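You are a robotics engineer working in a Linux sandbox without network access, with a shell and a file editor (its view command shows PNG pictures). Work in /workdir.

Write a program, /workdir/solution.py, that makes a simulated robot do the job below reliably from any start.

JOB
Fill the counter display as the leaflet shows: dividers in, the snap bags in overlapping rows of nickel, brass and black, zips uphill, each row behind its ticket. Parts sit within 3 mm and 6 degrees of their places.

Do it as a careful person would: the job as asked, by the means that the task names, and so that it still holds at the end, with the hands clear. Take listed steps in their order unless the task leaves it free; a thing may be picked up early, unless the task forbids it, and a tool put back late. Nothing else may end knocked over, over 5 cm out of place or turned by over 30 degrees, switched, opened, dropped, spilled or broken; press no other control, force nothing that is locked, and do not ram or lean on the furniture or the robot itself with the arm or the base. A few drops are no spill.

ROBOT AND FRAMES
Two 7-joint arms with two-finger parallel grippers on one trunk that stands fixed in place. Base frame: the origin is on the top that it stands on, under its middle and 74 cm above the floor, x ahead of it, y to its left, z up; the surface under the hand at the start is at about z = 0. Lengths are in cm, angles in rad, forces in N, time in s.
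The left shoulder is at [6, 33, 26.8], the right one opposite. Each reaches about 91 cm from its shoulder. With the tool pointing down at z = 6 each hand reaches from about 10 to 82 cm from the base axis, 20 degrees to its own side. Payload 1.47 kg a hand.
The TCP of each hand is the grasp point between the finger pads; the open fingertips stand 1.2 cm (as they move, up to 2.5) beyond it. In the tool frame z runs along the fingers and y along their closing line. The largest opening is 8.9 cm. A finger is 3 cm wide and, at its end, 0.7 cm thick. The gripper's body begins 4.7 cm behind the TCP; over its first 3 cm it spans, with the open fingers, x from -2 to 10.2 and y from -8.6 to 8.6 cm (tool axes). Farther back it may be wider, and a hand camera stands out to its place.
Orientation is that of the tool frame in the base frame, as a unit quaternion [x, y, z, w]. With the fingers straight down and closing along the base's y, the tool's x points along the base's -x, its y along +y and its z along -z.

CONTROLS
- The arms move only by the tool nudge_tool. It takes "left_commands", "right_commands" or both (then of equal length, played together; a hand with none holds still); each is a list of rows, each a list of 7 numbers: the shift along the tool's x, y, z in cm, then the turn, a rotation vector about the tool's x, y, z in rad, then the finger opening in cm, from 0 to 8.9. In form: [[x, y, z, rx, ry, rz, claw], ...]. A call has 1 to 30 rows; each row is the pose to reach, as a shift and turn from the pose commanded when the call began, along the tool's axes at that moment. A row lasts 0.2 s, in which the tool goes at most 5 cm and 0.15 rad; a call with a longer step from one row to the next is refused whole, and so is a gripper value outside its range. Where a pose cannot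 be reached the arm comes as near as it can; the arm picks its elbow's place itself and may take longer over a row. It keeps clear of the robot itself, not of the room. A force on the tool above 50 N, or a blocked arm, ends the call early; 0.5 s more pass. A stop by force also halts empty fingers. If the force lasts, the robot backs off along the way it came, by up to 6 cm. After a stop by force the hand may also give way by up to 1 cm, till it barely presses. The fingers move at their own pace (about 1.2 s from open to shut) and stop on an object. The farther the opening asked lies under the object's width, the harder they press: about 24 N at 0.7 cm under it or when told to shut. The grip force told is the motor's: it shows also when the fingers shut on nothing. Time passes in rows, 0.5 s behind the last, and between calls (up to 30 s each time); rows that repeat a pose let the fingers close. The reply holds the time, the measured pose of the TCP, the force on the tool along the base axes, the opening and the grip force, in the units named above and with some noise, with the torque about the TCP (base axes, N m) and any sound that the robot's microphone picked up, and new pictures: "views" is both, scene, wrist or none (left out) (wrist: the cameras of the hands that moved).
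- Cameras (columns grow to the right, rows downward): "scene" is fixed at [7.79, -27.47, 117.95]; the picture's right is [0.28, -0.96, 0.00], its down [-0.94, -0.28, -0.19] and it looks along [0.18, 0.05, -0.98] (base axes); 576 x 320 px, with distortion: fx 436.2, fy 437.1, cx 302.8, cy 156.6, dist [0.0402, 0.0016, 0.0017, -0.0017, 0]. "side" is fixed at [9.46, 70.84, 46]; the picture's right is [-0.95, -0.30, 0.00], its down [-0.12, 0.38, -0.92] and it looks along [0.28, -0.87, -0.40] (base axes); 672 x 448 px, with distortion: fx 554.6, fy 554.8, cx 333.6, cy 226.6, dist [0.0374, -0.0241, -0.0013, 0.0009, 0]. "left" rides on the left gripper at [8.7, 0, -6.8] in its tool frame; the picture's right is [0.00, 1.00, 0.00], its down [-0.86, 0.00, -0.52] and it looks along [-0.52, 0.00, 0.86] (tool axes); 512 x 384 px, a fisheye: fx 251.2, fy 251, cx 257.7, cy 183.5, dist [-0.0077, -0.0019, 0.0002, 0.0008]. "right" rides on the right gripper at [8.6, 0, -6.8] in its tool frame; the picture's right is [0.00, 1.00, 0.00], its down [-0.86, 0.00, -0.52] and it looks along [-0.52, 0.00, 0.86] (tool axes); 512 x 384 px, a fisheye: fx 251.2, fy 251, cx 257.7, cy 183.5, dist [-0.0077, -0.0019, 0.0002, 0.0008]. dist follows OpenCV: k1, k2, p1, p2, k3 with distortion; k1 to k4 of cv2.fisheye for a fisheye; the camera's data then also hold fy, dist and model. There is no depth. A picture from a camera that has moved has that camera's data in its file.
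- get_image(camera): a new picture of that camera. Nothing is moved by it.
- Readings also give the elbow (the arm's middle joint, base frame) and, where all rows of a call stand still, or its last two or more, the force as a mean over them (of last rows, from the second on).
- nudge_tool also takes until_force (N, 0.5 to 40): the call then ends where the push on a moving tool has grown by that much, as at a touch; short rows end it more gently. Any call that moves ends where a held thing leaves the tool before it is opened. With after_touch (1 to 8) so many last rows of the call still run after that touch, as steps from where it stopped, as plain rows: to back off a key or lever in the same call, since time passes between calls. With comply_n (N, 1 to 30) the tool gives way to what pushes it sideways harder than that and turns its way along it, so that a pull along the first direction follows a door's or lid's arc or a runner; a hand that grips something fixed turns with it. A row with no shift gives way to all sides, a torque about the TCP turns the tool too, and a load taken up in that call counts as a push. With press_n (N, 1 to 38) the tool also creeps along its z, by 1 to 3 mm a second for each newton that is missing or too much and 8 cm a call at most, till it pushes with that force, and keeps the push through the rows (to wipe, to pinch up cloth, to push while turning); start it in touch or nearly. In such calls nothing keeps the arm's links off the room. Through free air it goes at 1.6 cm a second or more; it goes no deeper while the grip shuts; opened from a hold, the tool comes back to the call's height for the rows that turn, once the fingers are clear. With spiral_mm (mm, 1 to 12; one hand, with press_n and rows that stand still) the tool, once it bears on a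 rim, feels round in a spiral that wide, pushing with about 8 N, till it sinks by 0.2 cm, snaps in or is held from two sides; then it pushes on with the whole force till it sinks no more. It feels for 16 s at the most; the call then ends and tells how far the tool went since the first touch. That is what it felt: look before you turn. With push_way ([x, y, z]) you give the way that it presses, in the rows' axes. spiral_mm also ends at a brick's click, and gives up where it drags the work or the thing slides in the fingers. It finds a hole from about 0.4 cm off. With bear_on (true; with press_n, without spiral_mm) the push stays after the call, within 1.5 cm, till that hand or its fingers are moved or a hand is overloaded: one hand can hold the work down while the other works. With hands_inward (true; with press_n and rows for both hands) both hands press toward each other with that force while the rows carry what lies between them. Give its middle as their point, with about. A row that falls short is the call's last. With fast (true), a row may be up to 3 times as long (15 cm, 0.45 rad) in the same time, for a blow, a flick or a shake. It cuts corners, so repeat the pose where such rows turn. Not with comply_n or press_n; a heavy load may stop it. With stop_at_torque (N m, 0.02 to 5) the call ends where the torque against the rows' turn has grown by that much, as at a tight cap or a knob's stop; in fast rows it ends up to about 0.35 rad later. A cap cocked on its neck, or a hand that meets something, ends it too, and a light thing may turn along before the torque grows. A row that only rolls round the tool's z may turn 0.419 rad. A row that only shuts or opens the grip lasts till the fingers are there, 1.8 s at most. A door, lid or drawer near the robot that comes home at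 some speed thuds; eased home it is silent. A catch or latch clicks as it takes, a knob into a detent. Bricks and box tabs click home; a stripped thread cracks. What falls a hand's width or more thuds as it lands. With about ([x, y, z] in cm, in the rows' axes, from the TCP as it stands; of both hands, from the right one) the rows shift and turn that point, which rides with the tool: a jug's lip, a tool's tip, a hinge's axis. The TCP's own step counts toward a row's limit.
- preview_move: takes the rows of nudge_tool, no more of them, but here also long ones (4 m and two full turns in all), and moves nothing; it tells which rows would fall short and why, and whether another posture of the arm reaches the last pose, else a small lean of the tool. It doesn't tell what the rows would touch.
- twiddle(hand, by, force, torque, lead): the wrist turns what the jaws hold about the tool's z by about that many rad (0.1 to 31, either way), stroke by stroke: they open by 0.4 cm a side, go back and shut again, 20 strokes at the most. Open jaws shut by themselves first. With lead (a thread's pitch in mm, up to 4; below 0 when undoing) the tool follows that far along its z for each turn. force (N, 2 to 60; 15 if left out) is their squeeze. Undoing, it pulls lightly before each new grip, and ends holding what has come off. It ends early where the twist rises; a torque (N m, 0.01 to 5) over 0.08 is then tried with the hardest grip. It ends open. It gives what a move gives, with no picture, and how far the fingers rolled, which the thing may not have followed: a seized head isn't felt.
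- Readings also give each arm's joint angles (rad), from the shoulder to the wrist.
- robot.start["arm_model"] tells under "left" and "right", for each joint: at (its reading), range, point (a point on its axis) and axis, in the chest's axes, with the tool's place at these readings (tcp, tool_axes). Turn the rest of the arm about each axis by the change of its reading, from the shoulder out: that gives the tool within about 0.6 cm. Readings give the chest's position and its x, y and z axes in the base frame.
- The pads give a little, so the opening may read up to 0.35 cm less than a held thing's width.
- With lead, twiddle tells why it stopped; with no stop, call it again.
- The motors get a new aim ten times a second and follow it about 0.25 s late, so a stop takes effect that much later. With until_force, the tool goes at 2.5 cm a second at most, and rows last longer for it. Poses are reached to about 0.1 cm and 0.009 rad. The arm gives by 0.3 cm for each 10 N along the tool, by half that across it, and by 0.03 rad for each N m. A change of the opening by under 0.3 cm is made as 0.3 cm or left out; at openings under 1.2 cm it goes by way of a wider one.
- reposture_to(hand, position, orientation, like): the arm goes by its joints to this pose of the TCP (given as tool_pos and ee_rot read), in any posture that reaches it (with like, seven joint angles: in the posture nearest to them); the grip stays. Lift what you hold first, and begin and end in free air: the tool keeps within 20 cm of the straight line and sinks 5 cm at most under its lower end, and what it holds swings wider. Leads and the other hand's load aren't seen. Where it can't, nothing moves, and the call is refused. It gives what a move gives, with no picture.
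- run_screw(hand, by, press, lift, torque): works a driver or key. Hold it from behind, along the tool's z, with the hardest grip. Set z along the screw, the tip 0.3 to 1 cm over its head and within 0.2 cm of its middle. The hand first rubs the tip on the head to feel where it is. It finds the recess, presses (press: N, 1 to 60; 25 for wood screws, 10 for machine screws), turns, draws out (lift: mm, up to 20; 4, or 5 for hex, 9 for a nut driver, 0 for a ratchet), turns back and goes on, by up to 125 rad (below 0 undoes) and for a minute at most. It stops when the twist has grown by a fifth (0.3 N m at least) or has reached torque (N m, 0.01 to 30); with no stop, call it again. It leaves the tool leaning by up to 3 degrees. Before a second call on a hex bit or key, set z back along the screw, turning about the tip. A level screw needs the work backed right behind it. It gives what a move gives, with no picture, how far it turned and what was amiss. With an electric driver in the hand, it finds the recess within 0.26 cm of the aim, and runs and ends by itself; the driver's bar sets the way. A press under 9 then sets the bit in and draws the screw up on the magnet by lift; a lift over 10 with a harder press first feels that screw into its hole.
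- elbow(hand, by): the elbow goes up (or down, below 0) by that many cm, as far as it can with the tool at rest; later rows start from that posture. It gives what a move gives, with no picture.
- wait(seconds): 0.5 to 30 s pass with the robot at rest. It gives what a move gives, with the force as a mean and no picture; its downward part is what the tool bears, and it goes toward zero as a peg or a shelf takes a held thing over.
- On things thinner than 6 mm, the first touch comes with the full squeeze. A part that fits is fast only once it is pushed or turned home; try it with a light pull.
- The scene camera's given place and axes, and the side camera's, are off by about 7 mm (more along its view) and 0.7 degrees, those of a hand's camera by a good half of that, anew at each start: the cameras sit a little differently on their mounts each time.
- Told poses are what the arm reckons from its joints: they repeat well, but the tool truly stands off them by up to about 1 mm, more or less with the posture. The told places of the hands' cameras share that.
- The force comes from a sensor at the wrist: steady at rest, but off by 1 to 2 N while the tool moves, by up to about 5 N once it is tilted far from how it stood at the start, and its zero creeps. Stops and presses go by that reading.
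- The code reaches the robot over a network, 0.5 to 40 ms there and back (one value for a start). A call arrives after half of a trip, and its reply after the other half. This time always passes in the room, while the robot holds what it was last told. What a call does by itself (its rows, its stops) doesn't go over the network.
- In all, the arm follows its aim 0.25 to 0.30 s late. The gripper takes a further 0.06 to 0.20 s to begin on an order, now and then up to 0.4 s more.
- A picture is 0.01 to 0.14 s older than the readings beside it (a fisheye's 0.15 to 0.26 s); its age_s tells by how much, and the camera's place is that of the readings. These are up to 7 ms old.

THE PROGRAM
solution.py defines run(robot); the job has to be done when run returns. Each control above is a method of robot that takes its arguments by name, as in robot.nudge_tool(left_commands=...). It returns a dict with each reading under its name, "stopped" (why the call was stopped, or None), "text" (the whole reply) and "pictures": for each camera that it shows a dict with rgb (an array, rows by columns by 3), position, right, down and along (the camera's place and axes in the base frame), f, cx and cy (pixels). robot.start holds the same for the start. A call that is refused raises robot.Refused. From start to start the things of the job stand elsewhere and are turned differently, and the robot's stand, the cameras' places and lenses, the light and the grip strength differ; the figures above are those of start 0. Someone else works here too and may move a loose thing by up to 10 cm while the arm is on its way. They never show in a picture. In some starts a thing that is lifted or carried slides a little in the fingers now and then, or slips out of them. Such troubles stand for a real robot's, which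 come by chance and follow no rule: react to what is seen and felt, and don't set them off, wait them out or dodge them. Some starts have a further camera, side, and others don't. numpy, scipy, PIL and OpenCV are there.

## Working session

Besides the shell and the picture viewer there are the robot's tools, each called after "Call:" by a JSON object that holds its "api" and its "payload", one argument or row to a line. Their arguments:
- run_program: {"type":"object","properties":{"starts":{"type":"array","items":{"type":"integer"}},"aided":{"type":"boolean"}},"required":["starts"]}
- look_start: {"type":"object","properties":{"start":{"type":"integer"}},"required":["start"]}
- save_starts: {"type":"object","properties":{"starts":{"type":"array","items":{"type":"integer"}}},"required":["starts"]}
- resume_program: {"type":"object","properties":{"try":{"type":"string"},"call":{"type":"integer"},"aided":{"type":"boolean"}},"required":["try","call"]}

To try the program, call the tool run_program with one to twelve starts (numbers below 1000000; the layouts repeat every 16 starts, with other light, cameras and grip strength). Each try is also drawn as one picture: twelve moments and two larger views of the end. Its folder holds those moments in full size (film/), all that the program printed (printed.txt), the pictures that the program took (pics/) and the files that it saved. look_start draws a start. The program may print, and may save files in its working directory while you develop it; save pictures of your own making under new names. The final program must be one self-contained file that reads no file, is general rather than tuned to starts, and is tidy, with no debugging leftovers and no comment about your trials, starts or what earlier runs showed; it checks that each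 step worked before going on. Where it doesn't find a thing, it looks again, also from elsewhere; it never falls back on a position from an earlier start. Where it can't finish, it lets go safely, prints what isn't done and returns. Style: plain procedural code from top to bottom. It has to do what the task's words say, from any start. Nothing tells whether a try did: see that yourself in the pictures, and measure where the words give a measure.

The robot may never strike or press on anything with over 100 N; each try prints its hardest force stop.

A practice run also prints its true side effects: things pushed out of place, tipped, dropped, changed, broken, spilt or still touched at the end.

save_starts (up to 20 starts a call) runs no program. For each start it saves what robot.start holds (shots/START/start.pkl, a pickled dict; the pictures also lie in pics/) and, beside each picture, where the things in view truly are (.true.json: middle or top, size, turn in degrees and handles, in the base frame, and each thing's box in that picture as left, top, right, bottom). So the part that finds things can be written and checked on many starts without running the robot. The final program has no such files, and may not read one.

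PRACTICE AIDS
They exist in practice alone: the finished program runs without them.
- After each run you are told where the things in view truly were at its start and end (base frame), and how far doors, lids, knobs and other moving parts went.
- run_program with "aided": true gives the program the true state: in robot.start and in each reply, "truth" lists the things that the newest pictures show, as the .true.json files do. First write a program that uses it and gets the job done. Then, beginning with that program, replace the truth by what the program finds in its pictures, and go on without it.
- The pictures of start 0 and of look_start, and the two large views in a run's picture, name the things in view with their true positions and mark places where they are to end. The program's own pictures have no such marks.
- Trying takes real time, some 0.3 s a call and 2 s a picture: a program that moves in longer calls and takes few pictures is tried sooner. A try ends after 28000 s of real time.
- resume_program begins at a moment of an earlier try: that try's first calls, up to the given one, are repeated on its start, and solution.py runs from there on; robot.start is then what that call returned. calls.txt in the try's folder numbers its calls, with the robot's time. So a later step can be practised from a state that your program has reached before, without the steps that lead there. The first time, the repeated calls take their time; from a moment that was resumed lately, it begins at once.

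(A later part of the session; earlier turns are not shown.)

Call:
{"api": "run_program", "payload": {
  "starts": [3,13],
  "aided": true
}}

```text
start 3: the program ran to its end; ended at 1630 s after 1102 calls; force stops 8, the hardest at 51 N; side effects: samples leaflet was pushed out of place; sb cap tray was pushed out of place; picture: runs/015_start3/film.png
truly, at the start (base frame, cm): counter display middle [27.7, 55.5, 2.3], turned -99.0 degrees; nickel snap bag middle [19.0, 75.0, 0.9], turned -78.0 degrees; nickel snap bag middle [33.1, 82.4, 0.9], turned -85.0 degrees; nickel snap bag middle [5.1, 20.9, 0.9], turned 91.0 degrees; brass snap bag middle [11.8, 93.4, 0.9], turned -132.0 degrees; brass snap bag middle [34.1, 74.3, 0.9], turned -97.0 degrees; brass snap bag middle [19.8, 35.7, 0.9], turned -95.0 degrees; black snap bag middle [15.1, 83.0, 0.9], turned -94.0 degrees; black snap bag middle [41.9, 91.4, 0.9], turned 102.0 degrees; black snap bag middle [18.0, 26.2, 0.9], turned -106.0 degrees; row divider middle [35.4, 25.5, 2.7], turned 7.0 degrees; row divider middle [39.0, 26.0, 2.7], turned 7.0 degrees; nickel ticket middle [28.5, 19.2, 2.2], turned -90.0 degrees; brass ticket middle [28.5, 34.8, 2.2], turned -90.0 degrees; black ticket middle [28.5, 27.0, 2.2], turned -90.0 degrees; black snap cap middle [33.2, 2.4, 0.9], turned -90.0 degrees
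truly, at the end (base frame, cm): counter display middle [27.7, 55.3, 2.3], turned -99.0 degrees; nickel snap bag middle [19.0, 75.0, 0.9], turned -78.0 degrees; nickel snap bag middle [33.1, 82.4, 0.9], turned -85.0 degrees; nickel snap bag middle [24.0, 64.2, 3.2], turned -99.0 degrees; brass snap bag middle [11.8, 93.4, 0.9], turned -132.0 degrees; brass snap bag middle [34.1, 74.3, 0.9], turned -97.0 degrees; brass snap bag middle [19.8, 35.7, 0.9], turned -95.0 degrees; black snap bag middle [15.1, 83.0, 0.9], turned -94.0 degrees; black snap bag middle [41.9, 91.4, 0.9], turned 102.0 degrees; black snap bag middle [18.0, 26.2, 0.9], turned -106.0 degrees; row divider middle [35.2, 25.5, 2.7], turned 5.0 degrees; row divider middle [38.7, 25.9, 2.7], turned 5.0 degrees; nickel ticket middle [25.4, 19.4, 0.3], turned -96.0 degrees; brass ticket middle [24.6, 50.3, 2.5], turned -99.0 degrees; black ticket middle [16.2, 48.9, 2.4], turned -99.0 degrees; divider rest middle [36.9, 25.7, 0.8], turned -85.0 degrees
real 2627 s, 251 pictures, 2 done

start 13: the program ran to its end; ended at 1128 s after 820 calls; force stops 0; side effects: none; picture: runs/015_start13/film.png
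truly, at the start (base frame, cm): counter display middle [26.7, -21.3, 2.3], turned -95.0 degrees; nickel snap bag middle [22.8, -1.0, 0.9], turned -108.0 degrees; nickel snap bag middle [44.9, 9.7, 0.9], turned -84.0 degrees; nickel snap bag middle [13.3, -57.6, 0.9], turned -110.0 degrees; brass snap bag middle [23.8, 17.5, 0.9], turned -121.0 degrees; brass snap bag middle [34.4, 2.2, 0.9], turned 173.0 degrees; brass snap bag middle [20.5, -39.5, 0.9], turned -82.0 degrees; black snap bag middle [11.0, 5.5, 0.9], turned -76.0 degrees; black snap bag middle [40.2, 17.8, 0.9], turned -90.0 degrees; black snap bag middle [20.2, -47.6, 0.9], turned -86.0 degrees; row divider middle [40.7, -49.1, 2.7], turned -5.0 degrees; row divider middle [44.3, -49.4, 2.7], turned -5.0 degrees; nickel ticket middle [33.5, -55.8, 2.2], turned -90.0 degrees; brass ticket middle [33.5, -40.2, 2.2], turned -90.0 degrees; black ticket middle [33.5, -48.0, 2.2], turned -90.0 degrees; white snap cap middle [27.8, -72.6, 0.9], turned -90.0 degrees
truly, at the end (base frame, cm): counter display middle [26.7, -21.2, 2.3], turned -95.0 degrees; nickel snap bag middle [22.8, -1.0, 0.9], turned -108.0 degrees; nickel snap bag middle [44.9, 9.7, 0.9], turned -84.0 degrees; nickel snap bag middle [13.3, -57.6, 0.9], turned -110.0 degrees; brass snap bag middle [23.8, 17.5, 0.9], turned -121.0 degrees; brass snap bag middle [34.4, 2.2, 0.9], turned 173.0 degrees; brass snap bag middle [20.5, -39.5, 0.9], turned -82.0 degrees; black snap bag middle [21.0, -29.0, 3.2], turned -95.0 degrees; black snap bag middle [40.2, 17.8, 0.9], turned -90.0 degrees; black snap bag middle [20.2, -47.6, 0.9], turned -86.0 degrees; row divider middle [40.6, -49.1, 2.7], turned -4.0 degrees; row divider middle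 [44.1, -49.4, 2.7], turned -4.0 degrees; nickel ticket middle [16.9, -12.2, 2.4], turned -95.0 degrees; brass ticket middle [34.3, -40.2, 2.2], turned -91.0 degrees; black ticket middle [15.5, -28.6, 2.4], turned -95.0 degrees; die block middle [38.0, 80.0, 1.3], turned -90.0 degrees
real 1827 s, 162 pictures, 3 done
```

```bash
cd /workdir; ls; ls runs | tail; wc -l dev/p*.py dev/dbg.py
```

```text
dev
dev_bak1
dev_bak2
pics
runs
shots
solution.py
start0
v
009_start0
010_start13
011_start9
012_start1
012_start4
012_start9
013_start1
014_start1
015_start13
015_start3
  126 dev/p1_geom.py
  275 dev/p2_arm.py
   97 dev/p3_cam.py
  363 dev/p4_see.py
  452 dev/p5_job.py
   58 dev/dbg.py
 1371 total
```

```bash
cd /workdir; cat dev/p1_geom.py dev/p2_arm.py
```

```text
"""Fill the counter display: dividers, three tiers of snap bags from the back, then the tickets.

Lengths are in cm and angles in rad. A pose is a pair (position, rotation matrix).
The display's frame has x to the right, y uphill and z up, seen from its ticket side.
"""
import time

import cv2
import numpy as np
from scipy import ndimage
from scipy.optimize import least_squares
from scipy.spatial import ConvexHull
from scipy.spatial.transform import Rotation

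HANDS = ('left', 'right')
FINISHES = ('nickel', 'brass', 'black')
X, Y, Z = np.eye(3)
TABLE = np.zeros(3), np.eye(3)

# The display.
LANE_X = {'nickel': -8.26, 'brass': 0.0, 'black': 8.26}
SLOT_X = 4.136
SLOPE = np.arctan(0.409)
RAMP_Y = (-9.36, -3.53, 2.30, 11.05)
STRIP_Y = (-4.02, 1.83, 10.40)
FLOOR_Z = 0.4
POCKET_Y, POCKET_Z = -10.61, 1.56


# ---------------------------------------------------------------- geometry

def turn(axis, angle):
    x, y, z = axis
    k, angle = np.array([[0, -z, y], [z, 0, -x], [-y, x, 0]]), np.asarray(angle)[..., None, None]
    return np.eye(3) + np.sin(angle) * k + (1 - np.cos(angle)) * k @ k


def rotvec(rot):
    return Rotation.from_matrix(rot).as_rotvec()


def rotmat(vector):
    angle = np.linalg.norm(vector)
    return turn(vector / angle, angle) if angle > 1e-12 else np.eye(3)


def wrap(angle, period=2 * np.pi):
    return (angle + period / 2) % period - period / 2


def flat_pose(x, y, yaw, z=0.0):
    return np.array([x, y, z], float), turn(Z, yaw)


def yaw_of(rot):
    return np.arctan2(rot[1, 0], rot[0, 0])


def apply(pose, points):
    return np.asarray(points, float) @ pose[1].T + pose[0]


def chain(first, second):
    return apply(first, second[0]), first[1] @ second[1]


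def invert(pose):
    return -pose[0] @ pose[1], pose[1].T


def shifted(pose, shift):
    return pose[0] + shift, pose[1]


def turned(pose, angle):
    return pose[0], pose[1] @ turn(Z, angle)


def apart(a, b):
    return np.hypot(a[0] - b[0], a[1] - b[1])


def tool_down(heading, pitch=0.0):
    """Fingers down, the camera looking toward heading; pitch swings the fingers that way too."""
    return turn(Z, heading) @ turn(Y, -pitch) @ np.diag([-1.0, 1.0, -1.0])


def corners(xs, ys, zs):
    return np.array([[x, y, z] for x in xs for y in ys for z in zs], float)


def solid(points):
    """The planes of the convex hull of the points."""
    return np.unique(ConvexHull(points).equations.round(6), axis=0)


def placed(pose, planes):
    normals = planes[:, :3] @ pose[1].T
    return np.c_[normals, planes[:, 3] - normals @ pose[0]]


def distances(points, solids):
    """How far a cloud of points, or each of several clouds, keeps from each solid."""
    return [(points @ s[:, :3].T + s[:, 3]).max(-1).min(-1) for s in solids]


def clearance(points, solids):
    return min(distances(np.atleast_2d(points), solids), default=99.0)


def hidden(eye, points, solids):
    """Which points have one of the solids between them and the eye."""
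    way = eye - points
    reach = np.linalg.norm(way, axis=-1)
    way = way / reach[..., None]
    out = np.zeros(points.shape[:-1], bool)
    for s in solids:
        rate = way @ s[:, :3].T
        rate = np.where(np.abs(rate) < 1e-9, 1e-9, rate)
        t = -(points @ s[:, :3].T + s[:, 3]) / rate
        enter = np.maximum(np.where(rate < 0, t, -1e9).max(-1), 0)
        leave = np.minimum(np.where(rate > 0, t, 1e9).min(-1), reach)
        out |= leave > enter + 0.06
    return out


# ---------------------------------------------------------------- arms

CARRY_FLOOR = 7.5
HIGH = 33.0
RING = turn(Z, np.arange(16) * np.pi / 8) @ X
# Posture families: the joint that is held, its value, a seed for the wrist's bend, and a cost.
FAMILIES = ((2, 0.0, 1.2, 0.0), (4, 2.5, -0.7, 0.5), (4, -2.5, -0.7, 0.5), (2, 0.7, 1.2, 0.7), (2, -0.7, 1.2, 0.7),
            (4, 2.0, -0.9, 1.0), (4, -2.0, -0.9, 1.0), (4, 2.85, -0.5, 0.6), (4, -2.85, -0.5, 0.6))


class Setback(Exception):
    """A step didn't work out."""


def read_arm(start, hand):
    model = start['arm_model'][hand]
    chest = np.array(start['chest position'], float), np.array(start['chest axes'], float).T
    axes = np.array(model['axis']) @ chest[1].T
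    tool = apply(chest, model['tcp']), Rotation.from_matrix(chest[1] @ np.array(model['tool_axes']).T).as_matrix()
    points = apply(chest, model['point'])
    base = points[0] * [1, 1, 0]
    return {'zero': np.array(model['at']), 'range': np.array(model['range']), 'points': points, 'tool': tool,
            'axes': axes / np.linalg.norm(axes, axis=1)[:, None], 'base': base,
            'parked': solid(base + np.r_[9 * RING + 22 * Z, 10 * RING + 65 * Z])}


def forward(arm, joints):
    """The tool's pose, and a point and the axis of each joint, for one posture or a row of postures."""
    rot, shift = np.eye(3), np.zeros(3)
    points, axes = np.zeros((2, *joints.shape, 3))
    for i in range(7):
        points[..., i, :], axes[..., i, :] = rot @ arm['points'][i] + shift, rot @ arm['axes'][i]
        rot = rot @ turn(arm['axes'][i], joints[..., i] - arm['zero'][i])
        shift = points[..., i, :] - rot @ arm['points'][i]
    return (rot @ arm['tool'][0] + shift, rot @ arm['tool'][1]), points, axes


def inverse(arm, pose, seed, held_joint):
    """Joints that reach the pose from the seed with one joint held, or None."""
    joints = np.array(seed, float)
    free = [i for i in range(7) if i != held_joint]
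    for _ in range(30):
        (p, rot), points, axes = forward(arm, joints)
        miss = np.r_[(pose[0] - p) / 30, rotvec(pose[1] @ rot.T)]
        if np.abs(miss).max() < 3e-4:
            joints[[0, 2, 4, 6]] = wrap(joints[[0, 2, 4, 6]])
            return joints
        jac = np.r_[np.cross(axes, p - points).T / 30, axes.T][:, free]
        step = np.linalg.solve(jac.T @ jac + 1e-4 * np.eye(6), jac.T @ miss)
        joints[free] += step * min(1, 0.4 / np.abs(step).max())
    return None


def family_seed(arm, pose, family):
    joint, value, bend, _ = family
    wrist = pose[0] - 22 * pose[1][:, 2] - arm['base']
    seed = np.array([0, -0.6 + np.hypot(*wrist[:2]) / 45, 0, 3.4 - np.hypot(*wrist[:2]) / 32, 0, bend, 0])
    seed[joint] = value
    now = forward(arm, seed)[0][0] - arm['base']
    seed[0] = wrap(np.arctan2(wrist[1], wrist[0]) - np.arctan2(now[1], now[0])) * np.sign(arm['axes'][0][2])
    rest = forward(arm, seed)[0][1].T @ pose[1]
    seed[6] = np.arctan2(rest[1, 0] - rest[0, 1], rest[0, 0] + rest[1, 1])
    seed[6] *= np.sign(arm['axes'][6] @ arm['tool'][1][:, 2])
    return seed


def strain(arm, joints):
    """How near a posture is to a joint's end or to a singular pose; inf where it is unusable."""
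    if joints is None:
        return np.inf
    margin = np.minimum(joints - arm['range'][:, 0], arm['range'][:, 1] - joints)
    if margin.min() < 0.04 or joints[3] < 0.6 or joints[1] < -1.35 or abs(joints[0]) > 2.3:
        return np.inf
    return (3 * np.exp(-margin / 0.07).sum() + 4 * np.exp(-(joints[5] / 0.27) ** 2)
            + 3 * np.exp(-(joints[3] - 0.6) / 0.15) + 2 * max(0, -joints[1] - 0.9))


def fingertip(gap):
    """How far the fingertips stand beyond the TCP at this opening."""
    return np.sqrt(5.5 ** 2 - (gap / 2 - 0.894) ** 2) - 3.0


def hand_points(gap):
    """Points on the outside of the fingers, knuckles, body, camera and wrist, in the tool's frame."""
    g, tip = gap / 2, fingertip(gap)
    rings = [(1.5, g + 0.75, tip), (1.7, g + 1.6, tip - 3.7), (1.3, g + 4.1, tip - 6.1),
             (2.2, 5.6, -4.7), (3.0, 5.8, -9), (3.2, 3.2, -15), (3.5, 3.5, -21), (4.5, 4.5, -27)]
    points = [corners((-a, 0, a), (-b, b), (z,)) for a, b, z in rings]
    camera = [corners((x,), (-1.9, 1.9), (z,)) for x, z in ((7.3, -7.5), (10.2, -5.9), (10.2, -9))]
    wrist = [corners((-4.5, 4.5), (0,), (-15, -21, -27)), corners((0,), (-4.5, 4.5), (-15, -21))]
    return np.vstack(points + camera + wrist)


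def stand_solids(st):
    """The arms' columns, with the distance that the robot keeps from them, and the camera post."""
    columns = [solid(st['arms'][h]['base'] + np.r_[7.9 * RING - Z, 7.9 * RING + 33 * Z]) for h in HANDS]
    return columns + [solid(np.r_[6 * RING - Z, 6 * RING + 6 * Z]), solid(corners((-11, 9.5), (-4, 4), (7, 13.5))),
                      solid(np.r_[3.5 * RING, 3.5 * RING + [-14, 0, 65]])]


def tall_solids(st):
    return st['stand'] + st['leaflets']


def margins(st, hand, joints, points):
    """For each posture: the hand's height, and how far it and the elbow keep from the upper arms and tall things."""
    (place, rot), pivots, axes = forward(st['arms'][hand], joints)
    cloud = points @ rot.transpose(0, 2, 1) + place[:, None]
    upper = pivots[:, None, 1] + np.clip((cloud - pivots[:, None, 1]) @ axes[:, 2, :, None], 0, 30) * axes[:, None, 2]
    elbow = pivots[:, None, 3] + 7 * np.r_[np.eye(3), -np.eye(3)]
    return np.stack([cloud[..., 2].min(1), np.linalg.norm(cloud - upper, axis=2).min(1) - 8,
                     *distances(np.concatenate([cloud, elbow], 1), [st['arms'][other(hand)]['parked'], *tall_solids(st)])], 1)


def postures(st, hand, poses, gap):
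    """Postures that take the hand through the poses with local moves, as (cost, joints at the first)."""
    arm, points = st['arms'][hand], hand_points(gap)
    if any(clearance(apply(pose, points), tall_solids(st)) < 0 or apart(pose[0] - 24 * pose[1][:, 2], arm['base']) > 73
           for pose in poses):
        return []
    found = []
    for family in FAMILIES:
        if len(found) >= 2 and family[3] > min(f[0] for f in found):
            continue
        path = [inverse(arm, poses[0], family_seed(arm, poses[0], family), family[0])]
        for pose in poses[1:]:
            path.append(None if path[-1] is None else inverse(arm, pose, path[-1], family[0]))
        cost = max(strain(arm, joints) for joints in path)
        if cost < np.inf and np.ptp(path, axis=0).max() < 1.3:
            room = margins(st, hand, np.array(path), points)[:, 1:].min()
            if room >= 0:
                found.append((cost + family[3] + 2 * np.exp(-room / 0.7), path[0]))
    return sorted(found, key=lambda f: f[0])


def other(hand):
    return HANDS[1 - HANDS.index(hand)]


def joints_now(st, hand):
    return np.array(st['now'][hand + '_joint angles'])


def pose_now(st, hand):
    now = st['now']
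    return np.array(now[hand + '_tool_pos'], float), Rotation.from_quat(now[hand + '_ee_rot']).as_matrix()


def gap_now(st, hand):
    return st['now'][hand + '_finger_gap']


def effort(a, b):
    return 0.15 * np.abs(a - b).max(-1) + 0.06 * np.abs(a - b).sum(-1)


def settle(st, hand, reply, aim):
    """Take note of a move's outcome. Returns whether the hand got to its aim; raises Setback if it lost its load."""
    st['now'] = reply
    arrived = not reply['stopped'] and np.linalg.norm(aim[0] - pose_now(st, hand)[0]) < 0.6
    st['aim'][hand] = aim if arrived else pose_now(st, hand)
    if st['load'] and ('left the tool' in (reply['stopped'] or '') or gap_now(st, hand) < st['load']['least gap']):
        name, st['load'] = st['load']['name'], None
        raise Setback(f'the {name} slipped out of the fingers')
    return arrived


def rows_to(st, hand, pose, step):
    """The first call's rows on the straight way to the pose, and whether they get there."""
    shift, rot = chain(invert(st['aim'][hand]), pose)
    move = np.r_[shift, rotvec(rot)]
    count = int(np.ceil(max(1, np.linalg.norm(shift) / step, np.linalg.norm(move[3:]) / min(0.12, step * 0.15))))
    return [[*map(float, move * k / count), st['gap'][hand]] for k in range(1, min(count, 30) + 1)], count <= 30


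def slide(st, hand, pose, step=3.0, **guard):
    """Move the tool straight to the pose. Returns whether it got there without a stop."""
    while True:
        rows, last = rows_to(st, hand, pose, step)
        aim = chain(st['aim'][hand], (np.array(rows[-1][:3]), rotmat(np.array(rows[-1][3:6]))))
        arrived = settle(st, hand, st['robot'].nudge_tool(**{hand + '_commands': rows}, **guard), aim)
        if last or not arrived:
            return arrived


def can_slide(st, hand, pose):
    rows = rows_to(st, hand, pose, 99)[0]
    return 'fall short' not in st['robot'].preview_move(**{hand + '_commands': rows})['text']


def set_gap(st, hand, gap):
    """Open or shut the fingers. Returns the opening that they reach."""
    if gap != st['gap'][hand]:
        st['gap'][hand] = float(gap)
        st['now'] = st['robot'].nudge_tool(**{hand + '_commands': [[0, 0, 0, 0, 0, 0, float(gap)]]})
    return gap_now(st, hand)


def route(st, hand, goal, points):
    """Postures that lead clear of everything from where the arm is to the goal, or None."""
    start, limits = joints_now(st, hand), st['arms'][hand]['range']
    ends = margins(st, hand, np.array([start, goal]), points).min(0)
    floor = CARRY_FLOOR if st['surveyed'] else HIGH - 5
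    least = np.minimum(ends - 0.2, [floor] + [2.0] * (len(ends) - 1))

    def clear(a, b):
        return (margins(st, hand, np.linspace(a, b, 4 + int(9 * np.abs(a - b).max())), points) > least).all()

    if clear(start, goal):
        return [goal]
    stops = []
    for near, far in ((start, goal), (goal, start)):
        detours = st['dice'].normal(size=(70, 7)) * [0.3, 0.3, 0.3, 0.3, 0.3, 0.3, 0.4] - [0, 0, 0, 0.3, 0, 0, 0]
        share, size = st['dice'].uniform([[0], [0.3]], [[0.6], [1.5]], (70, 2, 1)).transpose(1, 0, 2)
        tries = np.clip(near + (far - near) * share ** 2 / 0.6 + detours * size, limits[:, 0] + 0.1, limits[:, 1] - 0.1)
        stops.append([near] + [q for q in tries if strain(st['arms'][hand], q) < 5 and clear(near, q)])
    pairs = sorted(((a, b) for a in stops[0] for b in stops[1]),
                   key=lambda p: effort(start, p[0]) + effort(*p) + effort(p[1], goal)
                   + 0.25 * ((p[0] is not start) + (p[1] is not goal)))
    for a, b in pairs[1:500]:
        if clear(a, b):
            return [q for q in (a, b) if q is not start and q is not goal] + [goal]
    return None


def swing(st, hand, joints, pose=None):
    """Go by the joints to a posture, in shorter pieces where the robot won't take it whole. Returns whether it did."""
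    robot, here = st['robot'], joints_now(st, hand)
    pose = pose or forward(st['arms'][hand], joints)[0]
    try:
        return settle(st, hand, robot.reposture_to(hand=hand, position=pose[0].tolist(), like=joints.tolist(),
                                                   orientation=Rotation.from_matrix(pose[1]).as_quat().tolist()), pose)
    except robot.Refused:
        if np.abs(joints - here).max() < 0.5:
            return can_slide(st, hand, pose) and slide(st, hand, pose)
        return swing(st, hand, (here + joints) / 2) and swing(st, hand, joints, pose)


def travel(st, hand, pose, options):
    """Take the hand through free air to the pose, in the best of the given postures. Returns whether it got there."""
    take_over(st, hand)
    points = np.vstack([hand_points(gap_now(st, hand)), st['load']['points'] if st['load'] else np.zeros((0, 3))])
    options = sorted(options, key=lambda o: o[0] + effort(o[1], joints_now(st, hand)))
    for _, goal in (options[:3] * 2)[:4]:
        path = route(st, hand, goal, points)
        note('  route', path and len(path), goal) if not path or len(path) > 1 else 0  #dbg
        if path and all(swing(st, hand, joints, pose if joints is goal else None) for joints in path):
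            return True
    return False


def rise(st, hand, height, step=3.0):
    here = st['aim'][hand]
    if here[0][2] < height - 0.2:
        slide(st, hand, shifted(here, (height - here[0][2]) * Z), step)


def park(st, hand):
    """Swing an arm out to its own side, above everything on the table."""
    base = st['arms'][hand]['base']
    side = np.sign(base[1])
    rise(st, hand, 12)
    tries = [(base + [10, 44 * side, HIGH], tool_down(side * heading)) for heading in (0, -1.5, 3, -3)]
    options = [(o[0] + effort(o[1], joints_now(st, hand)), pose, o) for pose in tries
               for o in postures(st, hand, [pose], 8.9)[:1]]
    return any(travel(st, hand, pose, [o]) for _, pose, o in sorted(options, key=lambda o: o[0]))


def take_over(st, hand):
    """Only one arm works at a time; the other is parked."""
    if st['working'] != hand:
        st['working'] = other(hand)
        if not park(st, other(hand)):
            raise Setback(f"the {other(hand)} arm can't get out of the way")
        st['working'] = hand
```

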